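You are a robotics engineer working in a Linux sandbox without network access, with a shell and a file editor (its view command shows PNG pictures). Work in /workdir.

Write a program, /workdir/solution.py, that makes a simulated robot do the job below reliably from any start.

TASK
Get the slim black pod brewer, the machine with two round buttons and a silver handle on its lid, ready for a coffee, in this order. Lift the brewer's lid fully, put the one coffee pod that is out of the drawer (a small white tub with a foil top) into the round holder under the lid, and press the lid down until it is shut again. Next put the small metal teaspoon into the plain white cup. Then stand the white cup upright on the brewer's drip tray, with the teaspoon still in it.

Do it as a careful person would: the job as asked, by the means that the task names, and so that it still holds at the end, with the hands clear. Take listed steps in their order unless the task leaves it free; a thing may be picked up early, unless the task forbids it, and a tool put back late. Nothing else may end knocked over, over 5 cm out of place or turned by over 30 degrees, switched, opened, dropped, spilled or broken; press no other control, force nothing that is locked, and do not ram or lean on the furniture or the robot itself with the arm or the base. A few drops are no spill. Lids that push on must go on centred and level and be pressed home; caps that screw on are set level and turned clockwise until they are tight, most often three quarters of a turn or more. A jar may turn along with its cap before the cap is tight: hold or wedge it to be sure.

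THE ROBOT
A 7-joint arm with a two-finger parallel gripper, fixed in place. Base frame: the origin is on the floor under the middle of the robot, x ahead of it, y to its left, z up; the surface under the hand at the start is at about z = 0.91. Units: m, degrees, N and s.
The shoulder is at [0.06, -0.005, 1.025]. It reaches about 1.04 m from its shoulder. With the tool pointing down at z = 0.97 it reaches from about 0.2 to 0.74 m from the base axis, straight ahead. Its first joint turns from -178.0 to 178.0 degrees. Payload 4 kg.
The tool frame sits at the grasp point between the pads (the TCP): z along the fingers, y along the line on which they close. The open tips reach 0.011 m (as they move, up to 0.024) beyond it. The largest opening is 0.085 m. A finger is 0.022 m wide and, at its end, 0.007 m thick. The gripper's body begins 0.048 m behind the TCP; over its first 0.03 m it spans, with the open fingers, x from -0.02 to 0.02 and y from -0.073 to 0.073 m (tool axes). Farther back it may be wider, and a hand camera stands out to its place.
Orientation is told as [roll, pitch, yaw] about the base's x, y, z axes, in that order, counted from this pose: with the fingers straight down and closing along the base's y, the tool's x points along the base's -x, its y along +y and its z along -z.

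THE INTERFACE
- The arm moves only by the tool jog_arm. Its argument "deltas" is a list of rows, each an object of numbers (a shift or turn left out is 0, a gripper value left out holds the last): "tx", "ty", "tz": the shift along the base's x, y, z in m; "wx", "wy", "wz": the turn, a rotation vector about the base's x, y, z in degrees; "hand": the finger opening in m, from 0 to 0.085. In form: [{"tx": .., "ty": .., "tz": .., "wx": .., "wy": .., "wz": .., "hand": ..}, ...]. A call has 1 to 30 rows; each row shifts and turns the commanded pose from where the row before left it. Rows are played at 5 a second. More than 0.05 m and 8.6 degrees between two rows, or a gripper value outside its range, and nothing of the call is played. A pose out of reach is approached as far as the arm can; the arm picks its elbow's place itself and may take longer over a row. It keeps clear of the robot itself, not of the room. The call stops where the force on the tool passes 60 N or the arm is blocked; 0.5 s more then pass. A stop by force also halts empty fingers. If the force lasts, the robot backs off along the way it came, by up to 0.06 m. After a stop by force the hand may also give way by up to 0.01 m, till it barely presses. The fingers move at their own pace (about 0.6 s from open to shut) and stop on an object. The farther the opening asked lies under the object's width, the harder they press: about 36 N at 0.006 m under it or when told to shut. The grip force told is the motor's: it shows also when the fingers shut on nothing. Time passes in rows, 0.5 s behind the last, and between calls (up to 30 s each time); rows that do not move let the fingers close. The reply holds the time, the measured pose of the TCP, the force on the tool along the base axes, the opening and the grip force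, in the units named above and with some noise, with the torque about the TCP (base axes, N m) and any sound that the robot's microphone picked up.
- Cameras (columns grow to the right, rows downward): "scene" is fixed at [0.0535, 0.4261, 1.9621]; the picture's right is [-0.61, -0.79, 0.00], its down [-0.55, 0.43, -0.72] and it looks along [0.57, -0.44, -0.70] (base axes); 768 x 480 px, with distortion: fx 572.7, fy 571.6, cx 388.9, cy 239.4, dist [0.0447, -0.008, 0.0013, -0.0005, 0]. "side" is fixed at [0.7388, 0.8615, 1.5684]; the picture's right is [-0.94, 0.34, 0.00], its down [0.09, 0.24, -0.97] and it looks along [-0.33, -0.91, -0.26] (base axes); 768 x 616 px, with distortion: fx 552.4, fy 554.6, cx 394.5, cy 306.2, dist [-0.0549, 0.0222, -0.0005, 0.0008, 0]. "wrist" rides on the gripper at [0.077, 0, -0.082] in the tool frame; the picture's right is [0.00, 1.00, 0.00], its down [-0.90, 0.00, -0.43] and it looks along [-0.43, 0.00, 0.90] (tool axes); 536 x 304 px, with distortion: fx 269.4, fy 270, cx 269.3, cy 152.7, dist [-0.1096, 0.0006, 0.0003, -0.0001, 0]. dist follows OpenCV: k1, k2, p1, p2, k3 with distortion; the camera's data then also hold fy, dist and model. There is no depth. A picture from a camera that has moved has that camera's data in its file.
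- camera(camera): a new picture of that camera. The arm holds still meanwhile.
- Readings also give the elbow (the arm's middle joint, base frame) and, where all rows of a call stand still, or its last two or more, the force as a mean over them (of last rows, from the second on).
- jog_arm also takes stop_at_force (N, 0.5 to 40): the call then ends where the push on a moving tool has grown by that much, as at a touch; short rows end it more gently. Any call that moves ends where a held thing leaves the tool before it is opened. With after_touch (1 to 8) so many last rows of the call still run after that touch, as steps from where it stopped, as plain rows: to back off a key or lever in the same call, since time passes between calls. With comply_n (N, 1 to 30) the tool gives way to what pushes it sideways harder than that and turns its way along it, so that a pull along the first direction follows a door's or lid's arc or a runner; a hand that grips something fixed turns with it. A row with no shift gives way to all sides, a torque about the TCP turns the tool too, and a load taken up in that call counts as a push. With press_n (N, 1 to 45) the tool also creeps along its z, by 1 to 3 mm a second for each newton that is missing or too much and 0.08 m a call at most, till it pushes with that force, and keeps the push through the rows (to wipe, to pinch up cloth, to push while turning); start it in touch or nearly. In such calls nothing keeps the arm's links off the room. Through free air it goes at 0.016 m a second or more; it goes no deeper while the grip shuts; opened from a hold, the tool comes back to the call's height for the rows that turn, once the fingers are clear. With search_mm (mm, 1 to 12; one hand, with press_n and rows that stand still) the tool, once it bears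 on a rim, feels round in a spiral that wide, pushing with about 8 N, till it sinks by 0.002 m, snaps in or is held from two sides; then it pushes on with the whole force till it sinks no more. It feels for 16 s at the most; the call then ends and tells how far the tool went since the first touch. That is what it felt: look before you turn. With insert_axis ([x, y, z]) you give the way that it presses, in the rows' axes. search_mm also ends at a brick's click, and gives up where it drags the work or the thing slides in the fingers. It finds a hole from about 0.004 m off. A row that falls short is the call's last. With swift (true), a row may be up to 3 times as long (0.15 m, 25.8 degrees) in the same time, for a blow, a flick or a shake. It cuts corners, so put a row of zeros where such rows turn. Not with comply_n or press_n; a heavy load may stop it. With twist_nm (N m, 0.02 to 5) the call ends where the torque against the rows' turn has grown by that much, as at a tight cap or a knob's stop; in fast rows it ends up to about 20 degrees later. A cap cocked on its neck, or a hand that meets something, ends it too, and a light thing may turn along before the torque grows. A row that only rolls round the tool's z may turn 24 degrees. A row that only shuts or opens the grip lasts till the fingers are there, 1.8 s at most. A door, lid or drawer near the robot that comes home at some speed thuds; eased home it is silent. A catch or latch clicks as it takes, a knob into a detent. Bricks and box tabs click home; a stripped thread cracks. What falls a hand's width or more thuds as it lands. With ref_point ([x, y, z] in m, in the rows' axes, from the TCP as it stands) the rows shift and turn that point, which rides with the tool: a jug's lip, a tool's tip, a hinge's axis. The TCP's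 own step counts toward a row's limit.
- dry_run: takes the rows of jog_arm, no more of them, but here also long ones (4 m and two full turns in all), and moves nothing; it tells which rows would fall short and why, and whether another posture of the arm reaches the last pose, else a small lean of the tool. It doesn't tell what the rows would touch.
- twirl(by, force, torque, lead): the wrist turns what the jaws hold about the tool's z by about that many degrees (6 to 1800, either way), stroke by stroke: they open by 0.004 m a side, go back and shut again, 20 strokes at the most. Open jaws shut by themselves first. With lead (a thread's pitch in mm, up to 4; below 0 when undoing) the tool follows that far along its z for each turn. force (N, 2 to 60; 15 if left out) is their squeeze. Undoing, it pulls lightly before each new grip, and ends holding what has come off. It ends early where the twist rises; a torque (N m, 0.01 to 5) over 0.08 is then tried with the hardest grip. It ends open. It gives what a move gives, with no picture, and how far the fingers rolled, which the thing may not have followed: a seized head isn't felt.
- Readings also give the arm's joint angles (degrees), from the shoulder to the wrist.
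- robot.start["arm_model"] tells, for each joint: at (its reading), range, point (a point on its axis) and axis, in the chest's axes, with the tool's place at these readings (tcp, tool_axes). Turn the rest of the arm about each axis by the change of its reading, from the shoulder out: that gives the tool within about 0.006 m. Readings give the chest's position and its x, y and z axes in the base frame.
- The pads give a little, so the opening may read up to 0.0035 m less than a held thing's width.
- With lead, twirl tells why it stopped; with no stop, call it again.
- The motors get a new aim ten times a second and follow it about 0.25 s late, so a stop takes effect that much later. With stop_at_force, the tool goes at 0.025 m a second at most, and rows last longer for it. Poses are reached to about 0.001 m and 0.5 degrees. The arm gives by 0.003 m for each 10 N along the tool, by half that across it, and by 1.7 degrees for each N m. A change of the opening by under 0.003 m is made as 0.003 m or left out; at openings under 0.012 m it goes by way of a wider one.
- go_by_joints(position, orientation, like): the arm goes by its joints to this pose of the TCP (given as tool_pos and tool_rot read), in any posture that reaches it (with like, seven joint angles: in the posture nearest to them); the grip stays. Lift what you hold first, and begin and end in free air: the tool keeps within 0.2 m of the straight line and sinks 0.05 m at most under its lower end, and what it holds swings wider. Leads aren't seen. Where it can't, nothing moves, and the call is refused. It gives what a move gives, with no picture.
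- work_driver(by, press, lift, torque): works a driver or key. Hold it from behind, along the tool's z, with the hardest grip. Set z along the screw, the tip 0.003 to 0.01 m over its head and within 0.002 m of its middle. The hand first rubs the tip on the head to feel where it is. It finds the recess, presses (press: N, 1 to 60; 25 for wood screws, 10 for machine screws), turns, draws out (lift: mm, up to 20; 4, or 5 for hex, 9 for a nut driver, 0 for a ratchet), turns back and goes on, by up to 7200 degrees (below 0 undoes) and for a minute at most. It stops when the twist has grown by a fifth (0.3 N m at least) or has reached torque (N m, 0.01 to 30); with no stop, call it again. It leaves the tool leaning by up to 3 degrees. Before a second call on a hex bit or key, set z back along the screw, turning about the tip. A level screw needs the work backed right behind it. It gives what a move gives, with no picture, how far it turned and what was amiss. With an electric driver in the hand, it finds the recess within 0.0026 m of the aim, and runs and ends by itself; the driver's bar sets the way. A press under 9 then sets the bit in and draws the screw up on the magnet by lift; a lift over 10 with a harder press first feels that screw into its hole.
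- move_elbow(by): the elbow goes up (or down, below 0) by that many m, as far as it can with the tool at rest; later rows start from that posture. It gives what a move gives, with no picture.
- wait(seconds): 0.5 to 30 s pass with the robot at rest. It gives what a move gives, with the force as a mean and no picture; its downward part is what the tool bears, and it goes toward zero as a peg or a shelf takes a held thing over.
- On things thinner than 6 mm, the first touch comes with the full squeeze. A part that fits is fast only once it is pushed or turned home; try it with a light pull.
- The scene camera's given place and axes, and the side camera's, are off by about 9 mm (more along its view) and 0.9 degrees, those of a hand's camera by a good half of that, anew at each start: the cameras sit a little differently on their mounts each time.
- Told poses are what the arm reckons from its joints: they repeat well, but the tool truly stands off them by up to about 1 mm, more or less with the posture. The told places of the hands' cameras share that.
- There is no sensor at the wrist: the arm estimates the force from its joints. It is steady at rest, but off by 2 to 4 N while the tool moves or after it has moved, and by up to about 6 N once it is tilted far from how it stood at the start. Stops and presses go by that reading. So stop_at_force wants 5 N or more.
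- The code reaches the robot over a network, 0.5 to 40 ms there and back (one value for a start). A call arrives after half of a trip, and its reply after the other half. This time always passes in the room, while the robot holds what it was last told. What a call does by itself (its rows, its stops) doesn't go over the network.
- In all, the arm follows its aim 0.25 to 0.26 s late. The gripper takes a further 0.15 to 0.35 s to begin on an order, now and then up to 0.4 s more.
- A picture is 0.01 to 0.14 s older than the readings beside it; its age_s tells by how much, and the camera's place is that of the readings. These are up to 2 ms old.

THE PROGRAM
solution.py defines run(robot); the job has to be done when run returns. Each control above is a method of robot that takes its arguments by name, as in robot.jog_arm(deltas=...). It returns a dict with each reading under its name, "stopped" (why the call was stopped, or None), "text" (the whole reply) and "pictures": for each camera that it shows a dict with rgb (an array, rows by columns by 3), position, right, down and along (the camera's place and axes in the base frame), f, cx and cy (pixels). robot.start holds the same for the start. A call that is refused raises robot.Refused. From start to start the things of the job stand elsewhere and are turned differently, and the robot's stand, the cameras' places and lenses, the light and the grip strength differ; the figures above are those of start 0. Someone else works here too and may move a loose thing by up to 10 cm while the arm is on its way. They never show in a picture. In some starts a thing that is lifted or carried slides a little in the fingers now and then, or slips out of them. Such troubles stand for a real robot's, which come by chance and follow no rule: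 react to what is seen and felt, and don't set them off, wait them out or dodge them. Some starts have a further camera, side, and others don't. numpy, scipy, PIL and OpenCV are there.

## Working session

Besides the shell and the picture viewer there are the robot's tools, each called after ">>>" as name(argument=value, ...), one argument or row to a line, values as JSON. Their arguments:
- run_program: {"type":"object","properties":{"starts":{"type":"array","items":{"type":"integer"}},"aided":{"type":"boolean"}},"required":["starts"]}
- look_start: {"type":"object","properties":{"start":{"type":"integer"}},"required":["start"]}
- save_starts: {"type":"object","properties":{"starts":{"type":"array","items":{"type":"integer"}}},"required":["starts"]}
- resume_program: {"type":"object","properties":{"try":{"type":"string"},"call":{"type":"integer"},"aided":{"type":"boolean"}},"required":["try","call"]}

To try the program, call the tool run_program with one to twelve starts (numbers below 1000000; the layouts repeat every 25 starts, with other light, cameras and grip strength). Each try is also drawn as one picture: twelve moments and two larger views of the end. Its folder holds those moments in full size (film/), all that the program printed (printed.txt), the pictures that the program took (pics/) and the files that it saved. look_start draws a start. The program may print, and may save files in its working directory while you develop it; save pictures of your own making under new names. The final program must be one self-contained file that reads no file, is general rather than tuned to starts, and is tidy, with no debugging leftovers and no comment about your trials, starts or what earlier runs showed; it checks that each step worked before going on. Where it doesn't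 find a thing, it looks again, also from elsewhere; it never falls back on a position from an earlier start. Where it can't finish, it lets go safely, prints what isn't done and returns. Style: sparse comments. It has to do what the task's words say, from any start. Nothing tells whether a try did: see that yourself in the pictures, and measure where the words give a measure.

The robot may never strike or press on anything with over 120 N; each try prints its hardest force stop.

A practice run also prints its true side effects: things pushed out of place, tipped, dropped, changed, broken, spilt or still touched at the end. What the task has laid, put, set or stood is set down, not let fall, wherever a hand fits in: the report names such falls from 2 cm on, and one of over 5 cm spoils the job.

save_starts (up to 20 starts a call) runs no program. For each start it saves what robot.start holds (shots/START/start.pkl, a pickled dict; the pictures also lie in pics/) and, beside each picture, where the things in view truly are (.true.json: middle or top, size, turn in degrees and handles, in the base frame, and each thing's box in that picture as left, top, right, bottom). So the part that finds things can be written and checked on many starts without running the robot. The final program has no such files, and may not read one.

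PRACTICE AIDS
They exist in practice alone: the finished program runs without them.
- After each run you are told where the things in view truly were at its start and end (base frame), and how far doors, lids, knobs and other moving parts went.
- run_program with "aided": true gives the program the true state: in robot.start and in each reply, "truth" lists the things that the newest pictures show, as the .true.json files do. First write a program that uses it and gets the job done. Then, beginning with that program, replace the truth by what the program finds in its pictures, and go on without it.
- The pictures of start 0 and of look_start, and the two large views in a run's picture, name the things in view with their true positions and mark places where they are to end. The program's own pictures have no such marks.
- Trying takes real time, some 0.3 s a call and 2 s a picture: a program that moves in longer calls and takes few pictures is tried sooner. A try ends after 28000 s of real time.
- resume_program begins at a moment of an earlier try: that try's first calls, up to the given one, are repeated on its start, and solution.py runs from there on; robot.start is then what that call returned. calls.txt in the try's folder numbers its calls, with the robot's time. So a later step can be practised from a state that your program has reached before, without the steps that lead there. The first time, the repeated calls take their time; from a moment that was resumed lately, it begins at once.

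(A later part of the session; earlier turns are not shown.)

```bash
cd /workdir && ls && wc -l src/*.py && cat build.sh && cat src/a_core.py
```

```text
build.sh
dev
pics
runs
shots
solution.py
src
src_old
start0
v
  421 src/a_core.py
  365 src/b_vision.py
  159 src/c_aided.py
  433 src/c_job.py
   62 src/d_log.py
 1440 total
#!/bin/sh
cd /workdir/src; python - "$@" <<'P'
import sys
parts=[open(f).read().strip('\n') for f in ['a_core.py','b_vision.py','c_job.py']+sys.argv[1:]]
open('../solution.py','w').write('\n\n\n'.join(parts)+'\n')
P
python -m pyflakes ../solution.py 2>/dev/null; python -c "import sys;sys.path.insert(0,'/workdir');import solution"
"""Gets the pod brewer ready: lid up, pod in, lid shut, teaspoon into the cup, cup onto the tray."""
import warnings
from collections import namedtuple
from copy import copy
from itertools import combinations, product

import cv2
import numpy as np
from scipy import ndimage, optimize
from scipy.spatial.transform import Rotation

warnings.filterwarnings("ignore", "Gimbal lock")

UP = np.array([0.0, 0.0, 1.0])
TOOL_DOWN = np.diag([-1.0, 1.0, -1.0])
OPEN = 0.085

# Brewer frame: origin under its middle, x out of its front, z up.
PIVOT = np.array([-0.005, 0.0, 0.284])
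HOLDER = np.array([0.065, 0.0, 0.252])
TRAY = np.array([0.068, 0.0, 0.0165])
LID_OPEN = 80.0
LID_ANYWHERE = (0, 20, 40, 60, LID_OPEN)
STAND_TOP = 1.005
STAND_HEIGHT = 0.085
STAND = (-0.135, 0.215, -0.06, 0.185)

# Space round the brewer that the arm stays out of, as x, y and z ranges.
KEEP_OUT = [
    (*STAND, -0.3, 0.0),
    (-0.2, 0.5, -0.5, 0.2, -0.5, -STAND_HEIGHT),
    (0.2, 0.25, 0.0, 0.12, -0.1, -0.04),
    (-0.6, 0.05, 0.24, 1.5, -0.5, -0.06),
    (-0.6, 0.08, 0.48, 1.5, -0.5, 0.15),
    (-0.6, -0.15, -1.0, 1.5, -0.5, 1.2),
    (-0.2, 0.07, -0.6, 0.21, 0.585, 1.2),
    (-0.2, 0.0, 0.12, 0.16, 0.555, 0.6),
    (-0.2, -0.09, 0.12, 0.16, 0.39, 0.6),
    (-0.2, 0.09, -0.4, -0.078, -0.1, 0.26),
    (0.09, 0.36, -0.4, -0.165, -0.1, 0.17),
]

Pose = namedtuple("Pose", "p R")
Solid = namedtuple("Solid", "centre R half round")
Shape = namedtuple("Shape", "name rim shoulder foot height")
Tub = namedtuple("Tub", "shape top axis")
Spoon = namedtuple("Spoon", "end along")
POD = Shape("pod", 0.0254, 0.0231, 0.0179, 0.0433)
CUP = Shape("cup", 0.038, 0.038, 0.0296, 0.095)
SPOON_LENGTH = 0.135


class Failed(Exception):
    pass


def first(pair):
    return pair[0]


def unit(v):
    return np.asarray(v, float) / np.linalg.norm(v, axis=-1, keepdims=True)


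def grid(*axes):
    return np.stack(np.meshgrid(*axes, indexing="ij"), -1).reshape(-1, len(axes))


def turn(vector):
    return Rotation.from_rotvec(vector).as_matrix()


def turn_of(R):
    return Rotation.from_matrix(R).as_rotvec()


def level(azimuth):
    return np.stack([np.cos(np.radians(azimuth)), np.sin(np.radians(azimuth)), 0.0 * azimuth], -1)


def azimuth_of(v):
    return np.degrees(np.arctan2(v[1], v[0]))


def hand(azimuth, pitch, camera_up=True):
    """Tool axes of a hand that comes from this azimuth and points down by this pitch."""
    c, s = np.cos(np.radians(pitch)), np.sin(np.radians(pitch))
    z = -level(azimuth) * c - UP * s
    x = (UP * c - level(azimuth) * s) * (1 if camera_up else -1)
    return np.column_stack([x, np.cross(z, x), z])


def axes_along(z, x=UP):
    """Axes with this z and their x toward this direction, as far as it can be."""
    y = np.cross(z, x)
    y = unit(y if np.linalg.norm(y) > 0.01 else np.cross(z, [1, 0, 0]))
    return np.column_stack([np.cross(y, z), y, z])


def tip_reach(opening):
    return 0.024 - 0.057 + np.sqrt(0.057 ** 2 - (opening / 2 - 0.005) ** 2)


def shifted(pose, by):
    return Pose(pose.p + by, pose.R)


def between(way, step, degrees):
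    """The poses along a way, in steps of at most this size, without the first."""
    poses = []
    for a, b in zip(way, way[1:]):
        spin = turn_of(b.R @ a.R.T)
        n = int(np.ceil(max(np.linalg.norm(b.p - a.p) / step, np.degrees(np.linalg.norm(spin)) / degrees, 1)))
        poses += [Pose(a.p + (b.p - a.p) * k / n, turn(spin * k / n) @ a.R) for k in range(1, n + 1)]
    return poses


def sampled(way):
    return way[:1] + between(way, 0.02, 10)


def carried(tool, frame, goal):
    """The tool's pose once it has brought what it holds from this frame to the goal."""
    R = goal.R @ frame.R.T
    return Pose(goal.p + R @ (tool.p - frame.p), R @ tool.R)


class Brewer:
    def __init__(self, origin, facing, lid=0.0):
        self.origin, self.facing, self.lid = np.array(origin, float), facing, lid
        self.R = turn(UP * np.radians(facing))

    def at(self, *local):
        return self.origin + np.array(local if len(local) == 3 else local[0], float) @ self.R.T

    def local(self, points):
        return (points - self.origin) @ self.R

    def moved(self, by):
        """The brewer shifted by x, y and z, turned, and with its lid lifted further."""
        return Brewer(self.origin + by[:3], self.facing + by[3], self.lid + by[4])

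    def ground(self, x, y):
        """Points of the tray, the stand or the cart at these places."""
        on_stand = (x > STAND[0]) & (x < STAND[1]) & (y > STAND[2]) & (y < STAND[3])
        on_tray = (abs(x) < 0.125) & (abs(y) < 0.056)
        return self.at(np.stack([x, y, np.where(on_tray, TRAY[2], np.where(on_stand, 0, -STAND_HEIGHT))], -1))

    def lid_axes(self, angle=None):
        return self.R @ turn([0, -np.radians(self.lid if angle is None else angle), 0])

    def on_lid(self, points, angle=None):
        """Places of points that ride on the lid, given from its hinge."""
        return self.at(PIVOT) + np.asarray(points, float) @ self.lid_axes(angle).T

    def hand(self, azimuth, pitch, camera_up=True):
        return hand(self.facing + azimuth, pitch, camera_up)

    def box(self, ranges, rounded=False):
        low, high = np.reshape(ranges, (3, 2)).T
        return Solid(self.at((low + high) / 2), self.R, (high - low) / 2, rounded)

    def body(self):
        return [self.box((-0.133, 0.133, -0.058, 0.058, 0, TRAY[2])),
                self.box((-0.133, 0.003, -0.058, 0.058, 0, 0.2)),
                self.box((-0.133, 0.02, -0.058, 0.058, 0.185, 0.255)),
                self.box((-0.127, -0.03, -0.048, 0.048, 0.2, 0.29), True),
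                self.box((0.011, 0.119, -0.054, 0.054, 0.196, 0.252), True),
                self.box((0.017, 0.113, -0.048, 0.048, 0.188, 0.2), True),
                self.box((0.053, 0.077, -0.012, 0.012, 0.165, 0.19), True)]

    def lid_solids(self, angle):
        parts = [((0.07, 0, -0.0175), (0.06, 0.06, 0.015), True),
                 ((0.015, 0, -0.0175), (0.025, 0.045, 0.015), False),
                 ((0.138, 0, -0.024), (0.015, 0.025, 0.004), False)]
        return [Solid(self.on_lid(centre, angle), self.lid_axes(angle), np.array(half), rounded)
                for centre, half, rounded in parts]


def tub_solid(tub, margin=0.0):
    radius = tub.shape.rim + margin
    return Solid(tub.top - tub.axis * tub.shape.height / 2, axes_along(tub.axis),
                 np.array([radius, radius, tub.shape.height / 2 + margin]), True)


def distance(points, solid):
    d = np.abs((points - solid.centre) @ solid.R)
    if solid.round:
        d = np.stack([np.hypot(d[..., 0], d[..., 1]) - solid.half[0], d[..., 2] - solid.half[2]], -1)
    else:
        d = d - solid.half
    return np.linalg.norm(np.maximum(d, 0), axis=-1) + np.minimum(d.max(-1), 0)


def hand_balls(opening):
    """Balls (x, y, z, radius in tool axes) that fill the hand."""
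    pad, tip = opening / 2 + 0.004, tip_reach(opening)
    knuckle = 0.045 + 0.12 * opening
    balls = [(0, 0, -0.07, 0.022), (0, 0, -0.105, 0.038), (-0.046, 0, -0.098, 0.02),
             (0.055, 0, -0.11, 0.014), (0.06, 0, -0.15, 0.022)]
    balls += [(0, 0, z, 0.046) for z in (-0.145, -0.185, -0.225, -0.265, -0.31)]
    for side in (-1, 1):
        balls += [(0, side * (pad + 0.004), tip - 0.028, 0.012), (0, side * (pad + 0.012), tip - 0.05, 0.018),
                  (0, side * knuckle, -0.062, 0.018), (0, side * (knuckle - 0.012), -0.085, 0.019),
                  (0.06, side * 0.027, -0.15, 0.022), (0.082, side * 0.009, -0.094, 0.016)]
        balls += [(x, side * pad, tip - 0.006, 0.006) for x in (-0.005, 0.005)]
    return np.array(balls)


def gaps(poses, balls, solids):
    """How far balls that ride on the tool stay from each solid (rows) at each pose (columns)."""
    p, R = np.array([pose.p for pose in poses]), np.array([pose.R for pose in poses])
    points = p[:, None] + np.einsum("nij,kj->nki", R, balls[:, :3])
    return np.array([(distance(points, solid) - balls[:, 3]).min(1) for solid in solids])


def keeps_off(poses, balls, solids, room):
    """Whether a path gains this much room from the solids as it leaves its ends."""
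    gap = gaps(poses, balls, solids)
    travel = np.cumsum([0] + [np.linalg.norm(b.p - a.p) for a, b in zip(poses, poses[1:])])
    at_ends = np.minimum(gap[:, :1] + 0.1 * travel, gap[:, -1:] + 0.1 * (travel[-1] - travel))
    return (gap > np.minimum(at_ends - 0.003, room)).all()


def way_out(pose, balls, solids):
    """Straight moves that take the hand from this pose into free air."""
    way = [pose]
    headings = [unit(d) for d in grid(*[(-1, 0, 1)] * 3) @ [-pose.R[:, 2], pose.R[:, 1], pose.R[:, 0]] if d.any()]
    for _ in range(4):
        now = gaps(way[-1:], balls, solids)
        best = (np.maximum(0.04 - now, 0).sum() - 0.004, None)
        for heading in headings:
            path = [shifted(way[-1], step * heading) for step in (0.01, 0.02, 0.03, 0.04)]
            gap = gaps(path, balls, solids)
            if (gap > np.minimum(now - 0.001, 0.02)).all():
                best = min(best, (np.maximum(0.04 - gap[:, -1], 0).sum(), path[-1]), key=first)
        if best[1] is None:
            break
        way.append(best[1])
    return way


def euler(a, b, c):
    return Rotation.from_euler("ZYZ", np.column_stack([a, b, c]), degrees=True).as_matrix()


def euler_angles(R):
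    """Both sets of z-y-z angles of these turns."""
    angles = np.degrees([np.arctan2(R[:, 1, 2], R[:, 0, 2]), np.arccos(np.clip(R[:, 2, 2], -1, 1)),
                         np.arctan2(R[:, 2, 1], -R[:, 2, 0])]).T
    return angles, (angles * [1, -1, 1] + [360, 180, 360]) % 360 - 180


class Linkage:
    """The arm as a ball shoulder, a hinged elbow and a ball wrist."""
    FLANGE = np.diag([-1.0, -1.0, 1.0])

    def __init__(self, start):
        model = start["arm_model"]
        points = np.array(model["point"])
        self.shoulder = np.array([points[0, 0], points[0, 1], points[1, 2]]) + start["chest position"]
        self.upper, self.fore, self.wrist = np.linalg.norm(np.diff([*points[1::2], model["tcp"]], axis=0), axis=1)
        self.low, self.high = np.array(model["range"]).T
        self.mast = [Solid(np.array([-0.09, 0.145, 1.1]), np.eye(3), np.array([0.03, 0.03, 0.4]), True),
                     Solid(np.array([-0.07, 0.12, 1.53]), np.eye(3), np.array([0.09, 0.09, 0.06]), True)]

    def forward(self, q):
        """Tool poses, and points along the upper arm and forearm."""
        upper = euler(q[:, 0], q[:, 1], -q[:, 2])
        fore = upper @ turn(np.outer(np.radians(q[:, 3]), [0, 1, 0]))
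        tool = fore @ euler(-q[:, 4], q[:, 5], -q[:, 6]) @ self.FLANGE
        elbow = self.shoulder + self.upper * upper[:, :, 2]
        wrist = elbow + self.fore * fore[:, :, 2]
        links = [a + (b - a) * f for a, b in ((self.shoulder, elbow), (elbow, wrist)) for f in (0.25, 0.5, 0.75, 1)]
        return [Pose(*pose) for pose in zip(wrist + self.wrist * tool[:, :, 2], tool)], np.stack(links, 1)

    def link_clearance(self, q, solids):
        links = self.forward(q)[1]
        return min(distance(links, solid).min() for solid in solids + self.mast) - 0.06

    def inverse(self, poses, swivel):
        """Joint paths through these poses, one for each branch, with the elbow this far from upright."""
        p, R = np.array([pose.p for pose in poses]), np.array([pose.R for pose in poses])
        reach = p - self.wrist * R[:, :, 2] - self.shoulder
        span = np.linalg.norm(reach, axis=1, keepdims=True)
        if span.max() > self.upper + self.fore - 0.01 or span.min() < 0.2:
            return []
        axis = reach / span
        high = unit(UP - axis[:, 2:] * axis)
        out = np.cos(np.radians(swivel)) * high + np.sin(np.radians(swivel)) * np.cross(high, axis)
        along = (self.upper ** 2 - self.fore ** 2 + span ** 2) / (2 * span)
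        elbow = along * axis + np.sqrt(self.upper ** 2 - along ** 2) * out
        z, fore = unit(elbow), unit(reach - elbow)
        y = unit(np.cross(z, fore))
        upper = np.stack([np.cross(y, z), y, z], -1)
        rest = np.stack([np.cross(y, fore), y, fore], 1) @ R @ self.FLANGE
        bend = np.degrees(np.arccos((z * fore).sum(1)))
        return [np.unwrap(np.column_stack([a * [1, 1, -1], bend, b * [-1, 1, -1]]), period=360, axis=0)
                for a in euler_angles(upper) for b in euler_angles(rest)]

    def posture(self, poses, now, solids):
        """The best joint angles from which to follow these poses, with their cost."""
        best = (np.inf, None)
        for swivel in (15, 0, 30, -15, 45, -30, -45):
            for q in self.inverse(poses, swivel):
                room = np.minimum(q - self.low, self.high - q)
                room[1:, [0, 2]] = 90
                if room.min() < 2 or abs(q[0, [0, 2]]).max() > 140:
                    continue
                cost = (0.002 * abs(q[0] - now).sum() + 0.006 * abs(swivel - 10) + 0.003 * abs(q[0, 2])
                        + 0.04 * np.maximum(20 - room.min(0), 0).sum() + 0.5 * (q[0, 5] < 0))
                if cost < best[0] and self.link_clearance(q, solids) > 0.025:
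                    best = (cost, q[0])
        return best

    def carries_on(self, poses, now, solids):
        """Whether the arm can follow these poses from where it is without a change of posture."""
        paths = [q for swivel in range(-60, 61, 15) for q in self.inverse(poses, swivel)]
        q = min(paths, key=lambda q: abs(q[0] - now)[[1, 3, 4, 5, 6]].max(), default=None)
        return (q is not None and abs(q[0] - now)[[1, 3, 4, 5, 6]].max() < 15 and abs(q[:, 5]).min() > 15
                and np.minimum(q - self.low, self.high - q)[1:, [1, 3, 4, 5, 6]].min() > 4
                and self.link_clearance(q, solids) > 0.03)


class Arm:
    def __init__(self, robot):
        self.robot, self.state, self.asked = robot, robot.start, OPEN
        self.linkage = Linkage(robot.start)
        self.random = np.random.default_rng(0)

    @property
    def pose(self):
        R = Rotation.from_euler("xyz", self.state["tool_rot"], degrees=True).as_matrix()
        return Pose(np.array(self.state["tool_pos"]), R @ TOOL_DOWN)

    @property
    def joints(self):
        return np.array(self.state["joint angles"])

    @property
    def opening(self):
        return float(np.clip(self.state["grip_width"], 0, OPEN))

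    def jog(self, way, step, **options):
        poses = [self.pose] + between([self.pose, *way], step, 7)
        rows = [dict(zip(("tx", "ty", "tz", "wx", "wy", "wz"),
                         map(float, (*(b.p - a.p), *np.degrees(turn_of(b.R @ a.R.T))))))
                for a, b in zip(poses, poses[1:])]
        for k in range(0, len(rows), 30):
            self.state = self.robot.jog_arm(deltas=rows[k:k + 30], **options)
            if self.state["stopped"]:
                return

    def follow(self, *way, step=0.025):
        """Moves the tool in straight lines."""
        self.jog(way, step)
        off = np.linalg.norm(self.pose.p - way[-1].p), np.linalg.norm(turn_of(self.pose.R @ way[-1].R.T))
        if self.state["stopped"] or off[0] > 0.006 or off[1] > 0.07:
            raise Failed(self.state["stopped"] or "the arm fell short")

    def feel(self, goal, force=5):
        """Creeps toward the goal until the tool touches something."""
        self.jog([goal], 0.002, stop_at_force=force)

    def grip(self, opening):
        if opening != self.asked:
            self.asked = opening
            self.state = self.robot.jog_arm(deltas=[{"hand": float(opening)}])

    def holds(self):
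        return self.opening > self.asked + 0.0015 and self.state["grasp_force"] > 2

    def route(self, goal, balls, solids):
        """Joint angles to pass on the way to the goal, clear of the solids."""
        linkage, start = self.linkage, self.joints

        def clear(*corners):
            q = np.vstack([np.linspace(a, b, int(abs(b - a).max() / 4) + 2) for a, b in zip(corners, corners[1:])])
            return keeps_off(linkage.forward(q)[0], balls, solids, 0.03) and linkage.link_clearance(q, solids) > 0.015

        if clear(start, goal):
            return [start, goal]
        for spread in (5, 10, 20, 35):
            share = self.random.uniform(0.1, 0.9, (200, 1))
            vias = np.clip(start + share * (goal - start) + self.random.normal(0, spread, (200, 7)),
                           linkage.low + 5, linkage.high - 5)
            for via in vias[gaps(linkage.forward(vias)[0], balls, solids).min(0) > 0.03]:
                if clear(start, via, goal):
                    return [start, via, goal]
        raise Failed("the arm has no free way")

    def swing(self, pose, goal, balls, solids):
        """Goes to a pose through free air by the joints."""
        corners = self.route(goal, balls, solids)
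        stops = np.vstack([np.linspace(a, b, int(abs(b - a).max() / 50) + 2)[1:] for a, b in zip(corners, corners[1:])])
        for q, stop in zip(stops, self.linkage.forward(stops)[0][:-1] + [pose]):
            angles = Rotation.from_matrix(stop.R @ TOOL_DOWN).as_euler("xyz", degrees=True)
            self.state = self.robot.go_by_joints(position=stop.p.tolist(), orientation=angles.tolist(), like=q.tolist())
            if self.state["stopped"]:
                raise Failed(self.state["stopped"])

    def reach(self, way, solids):
        """Goes to the start of a way, in a posture in which the arm can follow the rest of it."""
        balls = hand_balls(self.opening)
        if (keeps_off(sampled([self.pose, way[0]]), balls, solids, 0.015)
                and self.linkage.carries_on(sampled([self.pose] + way), self.joints, solids)):
            return self.follow(way[0], step=0.035)
        for entry in (way_out(way[0], balls, solids)[::-1], way[:1]):
            goal = self.linkage.posture(sampled(entry + way[1:]), self.joints, solids)[1]
            if goal is not None:
                break
        else:
            raise Failed("it is out of reach")
        leave = way_out(self.pose, balls, solids)
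        if leave[1:]:
            self.jog(leave[1:], 0.03)
        self.swing(entry[0], goal, balls, solids)
        if entry[1:]:
            self.follow(*entry[1:], step=0.03)
```

```bash
cd /workdir && cat src/c_job.py
```

```text
# Places in the brewer's frame from which the hand looks: x, y, z, azimuth, pitch.
FROM_AFAR = (0.27, 0.05, 0.36, 15, 22)
AT_SHUT_LID = [(0.18, 0.0, 0.31, 5, 25), (0.2, 0.04, 0.255, 15, 10)]
AT_HOLDER = [(0.19, 0.0, 0.36, 5, 10), (0.16, 0.03, 0.36, 20, 18)]
AT_TUBS = [(0.25, 0.11, 0.15, 5, 15), (0.235, 0.02, 0.125, 0, 12), (0.2, 0.14, 0.2, 5, 28),
           (0.1, 0.16, 0.19, 0, 35), (0.33, 0.03, 0.2, 10, 40), (0.35, 0.1, 0.12, 10, 30)]
AT_SPOON = [(0.2, 0.12, 0.19, 0, 30), (0.1, 0.15, 0.18, 0, 35), (0.24, 0.03, 0.15, 5, 25), (0.33, 0.03, 0.2, 10, 40)]
TRIES = 6

Plan = namedtuple("Plan", "cost fetch carry place load")
Grip = namedtuple("Grip", "wide tight loose pitches rise back")
GRIPS = {POD: Grip(0.07, 0.037, 0.05, (11, 8, 22, 34), 0.0045, 0.008),
         CUP: Grip(OPEN, 0.068, OPEN, (5, 14), -0.025, 0.003)}
SPOON_GRIP = Grip(0.034, 0.0, 0.025, (71, 80, 90, 100), -0.002, 0.023)


def apart(a, b):
    """How far two sightings of a thing differ."""
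    if isinstance(a, Spoon):
        return max(np.linalg.norm(a.end - b.end + (a.along - b.along) * d) for d in (0.02, 0.05))
    return max(np.linalg.norm(a.top - b.top - (a.axis - b.axis) * d) for d in (0, a.shape.height / 2))


def load_balls(outline, frame, tool):
    local = (frame.p + outline @ frame.R.T - tool.p) @ tool.R
    return np.column_stack([local, np.zeros(len(local))])


def tub_plans(brewer, tub, place, above):
    """Ways to take a tub and to bring it, upright, this far above the place for its top."""
    shape, grip, lying = tub.shape, GRIPS[tub.shape], abs(tub.axis[2]) < 0.7
    outline = np.vstack([arc(0, shape.shoulder, 0, 360, 10)[0], arc(-shape.height * UP, shape.foot, 0, 360, 8)[0]])
    axes = axes_along(tub.axis, UP if lying else brewer.R[:, 0])
    low = brewer.local(tub.top + outline @ axes.T)[:, 2].min()
    lift = 0.09 - low if lying else 0.005 if low > 0.008 else TRAY[2] + 0.008 - low
    for azimuth, pitch, camera_up in product((5, 20, -10, 35, -25, 55, 80), grip.pitches, (True, False)[:1 + lying]):
        frame = Pose(tub.top, axes @ turn(UP * np.radians(azimuth)))
        R = frame.R @ hand(0, pitch, camera_up)
        grasp = Pose(tub.top + grip.rise * tub.axis - grip.back * R[:, 2], R)
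        lifted = shifted(frame, lift * UP)
        for heading, out in product((5, 25, 50), (0, max(0.17 - brewer.local(tub.top)[0], 0.02))):
            upright = brewer.R @ turn(UP * np.radians(heading))
            over = Pose(brewer.at(place + above * UP), upright)
            way = [lifted, shifted(lifted, out * brewer.R[:, 0]), shifted(over, (0.17 - place[0]) * brewer.R[:, 0]),
                   over, Pose(brewer.at(place + min(above, 0.018) * UP), upright)]
            way = [carried(grasp, frame, pose) for pose in way]
            yield Plan(0.004 * (abs(azimuth - 5) + heading) + 0.01 * abs(pitch - grip.pitches[0]) + out,
                       [shifted(grasp, -0.065 * R[:, 2]), grasp], way[:4], way[4:], load_balls(outline, frame, grasp))


def spoon_plans(brewer, spoon, cup):
    """Ways to take the spoon by its handle and to stand it in the cup, bowl first."""
    grip, frame = SPOON_GRIP, Pose(spoon.end + SPOON_LENGTH * spoon.along, axes_along(UP, spoon.along))
    outline = np.array([(-x, y * side, 0) for x, y in ((0, 0.004), (0.02, 0.014), (0.06, 0.004), (SPOON_LENGTH, 0.004))
                        for side in (-1, 1)])
    for pitch, camera_up, hold in product(grip.pitches, (False, True), (0.029, 0.018, 0.04)):
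        R = hand(azimuth_of(spoon.along), pitch, camera_up)
        corner = grip.back * R[:, 2] - 0.008 * R[:, 0] * np.sign(R[2, 0])
        grasp = Pose(spoon.end + hold * spoon.along + grip.rise * UP - corner, R)
        high = shifted(grasp, UP * (cup.top[2] + 0.025 - frame.p[2]) + 0.015 * brewer.R[:, 1])
        for heading, beside in product((110, 125, 90, 60, 30), ((-0.05, -0.015, 0.06), (-0.04, 0.02, 0.07))):
            tipped = brewer.R @ turn(UP * np.radians(heading)) @ turn([0, np.radians(63), 0])
            way = [carried(grasp, frame, Pose(cup.top + rise * UP + out * level(brewer.facing + heading), tipped))
                   for rise, out in ((0.02, 0), (0.03 - CUP.height, 0.011), (0.012 - CUP.height, 0.014))]
            cost = 0.01 * abs(pitch - grip.pitches[0]) + 0.3 * camera_up + 15 * abs(hold - 0.029) + 0.003 * abs(heading - 110)
            yield Plan(cost + 5 * beside[1], [shifted(grasp, -0.075 * R[:, 2]), shifted(grasp, 0.012 * UP)],
                       [shifted(grasp, 0.025 * UP), high, Pose(cup.top + brewer.R @ beside, R), way[0]], way[1:],
                       load_balls(outline, frame, grasp))


class Job:
    def __init__(self, robot):
        self.robot, self.arm = robot, Arm(robot)
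        self.troubles = (Failed, robot.Refused)
        self.mount = np.zeros(6)
        self.brewer = self.cup = self.under_way = None
        self.lid_angles, self.lid_force = [0], 8
        self.holder, self.spoon_in_cup = "empty", False

    def fixtures(self):
        lid = [solid for angle in self.lid_angles for solid in self.brewer.lid_solids(angle)]
        return [self.brewer.box(ranges) for ranges in KEEP_OUT] + self.brewer.body() + lid

    def cup_solids(self):
        if not self.cup:
            return []
        handle = Solid(self.cup.top + 0.017 * UP, np.eye(3), np.array([0.05, 0.05, 0.017]), True)
        return [tub_solid(self.cup)] + [handle] * self.spoon_in_cup

    def reach(self, way):
        self.arm.reach(way, self.fixtures() + (self.cup_solids() or [self.brewer.box((*STAND, 0, 0.125))]))

    def stand_at(self, x, y, z, azimuth, pitch):
        self.reach([Pose(self.brewer.at(x, y, z), self.brewer.hand(azimuth, pitch))])

    def shot(self):
        return View(self.robot.camera(camera="wrist")["pictures"]["wrist"]), self.arm.pose, self.arm.opening

    def look(self):
        view, tool, opening = self.shot()
        return view.remounted(self.mount).without(*finger_shapes(tool, opening))

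    def looks_from(self, places):
        for place in places:
            try:
                self.stand_at(*place)
            except self.troubles:
                continue
            self.arm.grip(OPEN)
            yield self.look()

    def uncovered(self, view, cup=True):
        """The view without what the brewer's head and the cup hide of the stand."""
        hiding = [self.brewer.box((0.01, 0.12, -0.055, 0.055, 0.178, 0.285), True)]
        if cup and self.cup:
            hiding.append(tub_solid(self.cup, 0.003))
        return view.without(*map(solid_shape, hiding))

    def overviews(self):
        """Pictures from the fixed cameras; then more with the hand raised, and from the hand as it turns about."""
        fixed = [name for name in ("scene", "side") if name in self.robot.start["pictures"]]
        for name in fixed:
            yield View(self.robot.camera(camera=name)["pictures"][name])
        azimuth = azimuth_of(self.arm.pose.p)
        self.arm.follow(Pose(0.36 * level(azimuth) + 1.33 * UP, self.arm.pose.R), step=0.04)
        for name in fixed:
            yield View(self.robot.camera(camera=name)["pictures"][name])
        below = [Solid(np.zeros(3), np.eye(3), np.array([2, 2, 1.0]), False)]
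        for heading in azimuth + np.array([25, 50, 0, -30]):
            self.arm.reach([Pose(0.4 * level(heading) + 1.4 * UP, hand(heading + 180, 25))], below)
            yield self.look()

    def find_brewer(self):
        """Finds the brewer, and from close pictures of it and of the fingers how the hand camera sits."""
        self.brewer = next(filter(None, (spot_brewer(view, STAND_TOP) for view in self.overviews())), None)
        if not self.brewer:
            raise Failed("it is not in sight")
        x, _, z = self.brewer.local(self.arm.pose.p)
        if x < 0.12 and z < 0.2:
            self.arm.follow(shifted(self.arm.pose, self.brewer.R @ [0.12 - x, 0.05, 0.21 - z]), step=0.04)
        self.stand_at(*FROM_AFAR)
        shots = []
        for opening in (OPEN, 0):
            self.arm.grip(opening)
            shots.append(self.shot())
        mount = pad_shift(shots)
        seen = spot_brewer(shots[0][0].remounted(mount), STAND_TOP)
        if not seen:
            raise Failed("the hand camera does not show it")
        self.mount, self.brewer = calibrate(shots, mount, seen)
        for place in AT_SHUT_LID:
            self.stand_at(*place)
            shots.append(self.shot())
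        self.mount, self.brewer = calibrate(shots, self.mount, self.brewer)
        return brewer_fit(self.brewer, shots[2][0].remounted(self.mount)) > 0.4

    def see_lid(self, angle):
        """Finds the brewer anew with its lid at about this angle; returns the view, or None if the lid is elsewhere."""
        for view in self.looks_from(AT_HOLDER if angle else AT_SHUT_LID):
            fit, brewer = track_brewer(Brewer(self.brewer.origin, self.brewer.facing, angle), view)
            if fit > 0.4:
                self.brewer, self.lid_angles = brewer, [brewer.lid]
                return view
        return None

    def lid_is_up(self, slack=2.5):
        view = self.see_lid(LID_OPEN)
        if not view:
            self.lid_angles = LID_ANYWHERE
            self.see_lid(0)
            return False
        inside = view.at(self.brewer.at(HOLDER + grid(*[np.linspace(-0.018, 0.018, 9)] * 2, [0])))
        self.holder = ("loaded" if seated_fit(view, self.brewer) > 0.52
                       else "askew" if (inside > 0.4).mean() > 0.2 else "empty")
        return self.brewer.lid > LID_OPEN - slack

    def pod_is_in(self):
        self.lid_is_up()
        return self.holder == "loaded"

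    def lid_is_shut(self):
        if not self.see_lid(0):
            self.lid_angles = LID_ANYWHERE
            self.see_lid(LID_OPEN)
            return False
        return self.brewer.lid < 1.5

    def spoon_is_in(self):
        self.cup, views = self.find_tub(CUP)
        self.spoon_in_cup = bool(self.cup.axis[2] > 0.99 and handle_fit(views, self.cup) > 0.68)
        return self.spoon_in_cup

    def cup_is_set(self):
        return self.spoon_is_in() and np.linalg.norm(self.brewer.local(self.cup.top) - TRAY - CUP.height * UP) < 0.012

    def spot(self, views, shape, like=None):
        """The tub of this shape that the views show best, with its fit; resting like an earlier sighting, if given."""
        step = 0.007
        x, y = grid(np.arange(-0.12, 0.32, step), np.arange(-0.14, 0.185, step)).T
        ground = self.brewer.ground(x, y)[(x > 0.02) | (abs(y) > 0.075)]
        views = [self.uncovered(view, shape is POD) for view in views]
        if like:
            return spot_tub(views, tubs_on(shape, ground, like.axis[None]), step, like)
        upright = spot_tub(views, tubs_on(shape, ground, UP[None]), step)
        if upright[0] > (0.85 if shape is POD else 0.7):
            return upright
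        tumbled = spot_tub(views, tubs_on(shape, ground, tumbled_axes(shape)), step)
        return tumbled if tumbled[0] > upright[0] + 0.04 else upright

    def notice_cup(self, views):
        fit, cup = self.spot(views, CUP)
        if fit > 0.5:
            self.cup = cup

    def find_tub(self, shape):
        views = []
        for view in self.looks_from(AT_TUBS):
            views.append(view)
            if len(views) == 2 and shape is POD:
                self.notice_cup(views)
            if len(views) >= 2:
                fit, tub = self.spot(views[-2:], shape)
                if fit > 0.55:
                    return tub, views[-2:]
        raise Failed(f"the {shape.name} is not in sight")

    def find_spoon(self):
        surfaces = [(0, STAND), (TRAY[2], (0, 0.13, -0.06, 0.06)), (-STAND_HEIGHT, (0.215, 0.35, -0.15, 0.2))]
        views = []
        for view in self.looks_from(AT_SPOON):
            if not views:
                self.notice_cup([view])
            views.append(self.uncovered(view))
            for height, ranges in surfaces[:len(views) - 1]:
                fit, spoon = spot_spoon(views[-2:], self.brewer, height + 0.002, ranges)
                if fit > 0.75:
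                    return spoon
        raise Failed("the teaspoon is not in sight")

    def see_again(self, thing, least):
        view = self.look()
        if isinstance(thing, Spoon):
            x, y, z = self.brewer.local(thing.end + thing.along * SPOON_LENGTH / 2)
            fit, seen = spot_spoon([self.uncovered(view)], self.brewer, z, (x - 0.02, x + 0.02, y - 0.02, y + 0.02))
        else:
            fit, seen = self.spot([view], thing.shape, thing)
        if fit < least:
            raise Failed("a thing is no longer where it was seen")
        return seen

    def choose(self, plans, grip, solids):
        """The plan that best keeps its distance from the solids and suits the arm."""
        wide, tight = hand_balls(grip.wide), hand_balls(grip.tight + 0.006)
        best = (np.inf, None)
        for plan in sorted(plans, key=first):
            if plan.cost > best[0]:
                break
            gap = gaps(sampled(plan.fetch), wide, solids).min(1)
            if gap.min() > 0.001:
                gap = np.min([gap, gaps(sampled(plan.carry), np.vstack([tight, plan.load]), solids).min(1),
                              gaps(plan.place, tight, solids).min(1)], 0)
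            cost = plan.cost + 40 * np.maximum(0.015 - gap, 0).sum()
            if gap.min() > 0.001 and cost < best[0]:
                way = sampled(plan.fetch + plan.carry + plan.place)
                cost += 0.3 * self.arm.linkage.posture(way, self.arm.joints, solids)[0]
                best = min(best, (cost, plan), key=first)
        if not best[1]:
            raise Failed("the hand cannot get at it")
        return best[1]

    def take(self, thing, plans_for, grip, others):
        """Goes to a thing, planning anew until it lies as last seen, and grips it; returns the plan."""
        self.arm.grip(grip.wide)
        for _ in range(5):
            plan = self.choose(plans_for(thing), grip, self.fixtures() + others)
            self.reach(plan.fetch + plan.carry + plan.place)
            before, thing = thing, self.see_again(thing, 0.5)
            if apart(before, thing) < 0.003:
                break
        else:
            raise Failed("it does not keep still")
        self.under_way = plan, grip
        self.arm.follow(plan.fetch[1], step=0.015)
        if apart(thing, self.see_again(thing, 0.25)) > 0.009:
            raise Failed("it has moved")
        if isinstance(thing, Spoon):
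            self.arm.feel(shifted(plan.fetch[1], -0.02 * UP), 6)
            self.arm.follow(shifted(self.arm.pose, 0.001 * UP))
        self.arm.grip(grip.tight)
        if not self.arm.holds():
            raise Failed("the fingers shut on nothing")
        return plan

    def carry(self, *way, step=0.02):
        self.arm.follow(*way, step=step)
        if not self.arm.holds():
            raise Failed("it slipped out of the fingers")

    def let_go(self, put_back=True):
        """Sets what the hand still holds back where it was taken, opens the hand and backs it away."""
        if not self.under_way:
            return
        (plan, grip), self.under_way = self.under_way, None
        if put_back and self.arm.holds():
            way = sampled(plan.carry + plan.place)
            here = np.argmin([np.linalg.norm(pose.p - self.arm.pose.p) for pose in way])
            self.arm.jog(way[here::-1], 0.025)
            self.arm.feel(shifted(plan.fetch[1], -0.015 * UP))
        self.arm.grip(grip.loose)
        self.arm.jog([shifted(self.arm.pose, -0.08 * self.arm.pose.R[:, 2])], 0.025)

    def move_cup(self, x, y):
        place = self.brewer.local(self.brewer.ground(np.array(x), np.array(y))) + CUP.height * UP
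        above = TRAY[2] + CUP.height + 0.008 - place[2]
        plan = self.take(self.cup, lambda cup: tub_plans(self.brewer, cup, place, above), GRIPS[CUP], [])
        self.cup = None
        self.carry(*plan.carry, *plan.place)
        self.arm.feel(shifted(plan.place[-1], -(min(above, 0.018) + 0.008) * UP))
        self.let_go(put_back=False)

    def lift_lid(self):
        R = self.brewer.hand(15, 0)
        way = [Pose(self.brewer.on_lid([0.139, 0, -0.028], angle) - R @ [0.011, 0, 0.024], R)
               for angle in np.linspace(0, LID_OPEN + 1.5, 21)]
        under = shifted(way[0], -0.012 * UP)
        way = [shifted(under, -0.04 * R[:, 2]), under, *way, shifted(way[-1], -0.09 * R[:, 2])]
        self.arm.grip(0)
        self.reach(way)
        self.lid_angles = LID_ANYWHERE
        self.arm.follow(*way[1:], step=0.02)

    def load_pod(self):
        if min(self.lid_angles) < LID_OPEN - 4:
            self.lift_lid()
        elif self.holder == "askew":
            self.tap_pod()
        else:
            pod = self.find_tub(POD)[0]
            plan = self.take(pod, lambda seen: tub_plans(self.brewer, seen, HOLDER + 0.009 * UP, 0.05),
                             GRIPS[POD], self.cup_solids())
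            self.carry(*plan.carry, *plan.place)
            self.arm.feel(shifted(plan.place[-1], -0.028 * UP))
            if plan.place[-1].p[2] - self.arm.pose.p[2] < 0.007:
                raise Failed("it does not go into the holder")
            self.arm.grip(GRIPS[POD].loose)
            self.arm.follow(shifted(self.arm.pose, 0.025 * UP))
            self.let_go()

    def tap_pod(self):
        R = self.brewer.hand(5, 35)
        way = [Pose(self.brewer.at(HOLDER + height * UP) - 0.024 * R[:, 2], R) for height in (0.06, 0.04, 0.006)]
        self.arm.grip(0)
        self.reach(way)
        self.arm.follow(way[1])
        self.arm.feel(way[2])
        self.arm.follow(way[0])

    def shut_lid(self):
        """Pulls the lid over by its handle from the side, then presses it home from the front."""
        brewer = self.brewer
        self.arm.grip(0)
        if max(self.lid_angles) > 35:
            R = brewer.hand(80, 5)
            hook = [Pose(brewer.on_lid([0.151, 0, -0.02 + gap], angle) - 0.009 * brewer.R[:, 0] - 0.018 * R[:, 2], R)
                    for angle, gap in [(LID_OPEN, 0.012)] + [(angle, 0) for angle in range(75, 29, -5)]]
            way = [shifted(hook[0], -0.08 * R[:, 2]), *hook, shifted(hook[-1], 0.04 * UP)]
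            self.reach(way)
            self.lid_angles = LID_ANYWHERE
            self.arm.follow(*way[1:], step=0.02)
            self.lid_angles = (0, 15, 30)
        R = brewer.hand(20, 20)
        way = [Pose(brewer.on_lid([0.143, 0, -0.02], angle) + R @ [0.011, 0, -0.024], R)
               for angle in (45, 35, 25, 15, 7, -4)]
        self.reach(way)
        self.arm.follow(*way[1:-1], step=0.015)
        self.arm.feel(way[-1], self.lid_force)
        self.arm.follow(shifted(way[-2], 0.01 * UP - 0.03 * R[:, 2]))
        self.lid_angles, self.lid_force = (0, 10), min(1.7 * self.lid_force, 40)

    def put_spoon(self):
        if not self.cup:
            raise Failed("the cup is not in sight")
        x, y, _ = self.brewer.local(self.cup.top)
        if self.cup.axis[2] < 0.99 or (x < 0.16 and y < 0.085):
            return self.move_cup(0.16, 0.125)
        spoon = self.find_spoon()
        plan = self.take(spoon, lambda seen: spoon_plans(self.brewer, seen, self.cup), SPOON_GRIP, self.cup_solids())
        self.carry(*plan.carry[:3])
        before, self.cup = self.cup, self.see_again(self.cup, 0.35)
        if apart(before, self.cup) > 0.012:
            raise Failed("the cup has moved")
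        self.carry(*[shifted(pose, (self.cup.top - before.top) * [1, 1, 0]) for pose in plan.carry[3:] + plan.place], step=0.015)
        self.arm.grip(SPOON_GRIP.loose)
        self.arm.follow(shifted(self.arm.pose, 0.02 * UP - 0.04 * self.arm.pose.R[:, 2]))
        self.under_way, self.spoon_in_cup = None, True

    def set_cup(self):
        if not self.cup:
            raise Failed("the cup is not in sight")
        if self.spoon_in_cup:
            self.move_cup(*TRAY[:2])
        else:
            self.put_spoon()

    def attempt(self, action):
        try:
            return action()
        except self.troubles as trouble:
            print(f"{action.__name__.replace('_', ' ')}: {trouble}")
            self.let_go()
            return False

    def achieve(self, action, check):
        for _ in range(TRIES):
            done = self.attempt(action)
            if self.attempt(check) if check else done:
                return True
        return False

    def work(self):
        steps = [("find the brewer", self.find_brewer, None),
                 ("lift the lid", self.lift_lid, self.lid_is_up),
                 ("put the pod into the holder", self.load_pod, self.pod_is_in),
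                 ("shut the lid", self.shut_lid, self.lid_is_shut),
                 ("put the teaspoon into the cup", self.put_spoon, self.spoon_is_in),
                 ("stand the cup on the drip tray", self.set_cup, self.cup_is_set)]
        while steps and self.achieve(*steps[0][1:]):
            steps.pop(0)
        print("Not done: " + ", ".join(step[0] for step in steps) if steps else "The brewer is ready.")


def run(robot):
    Job(robot).work()
```

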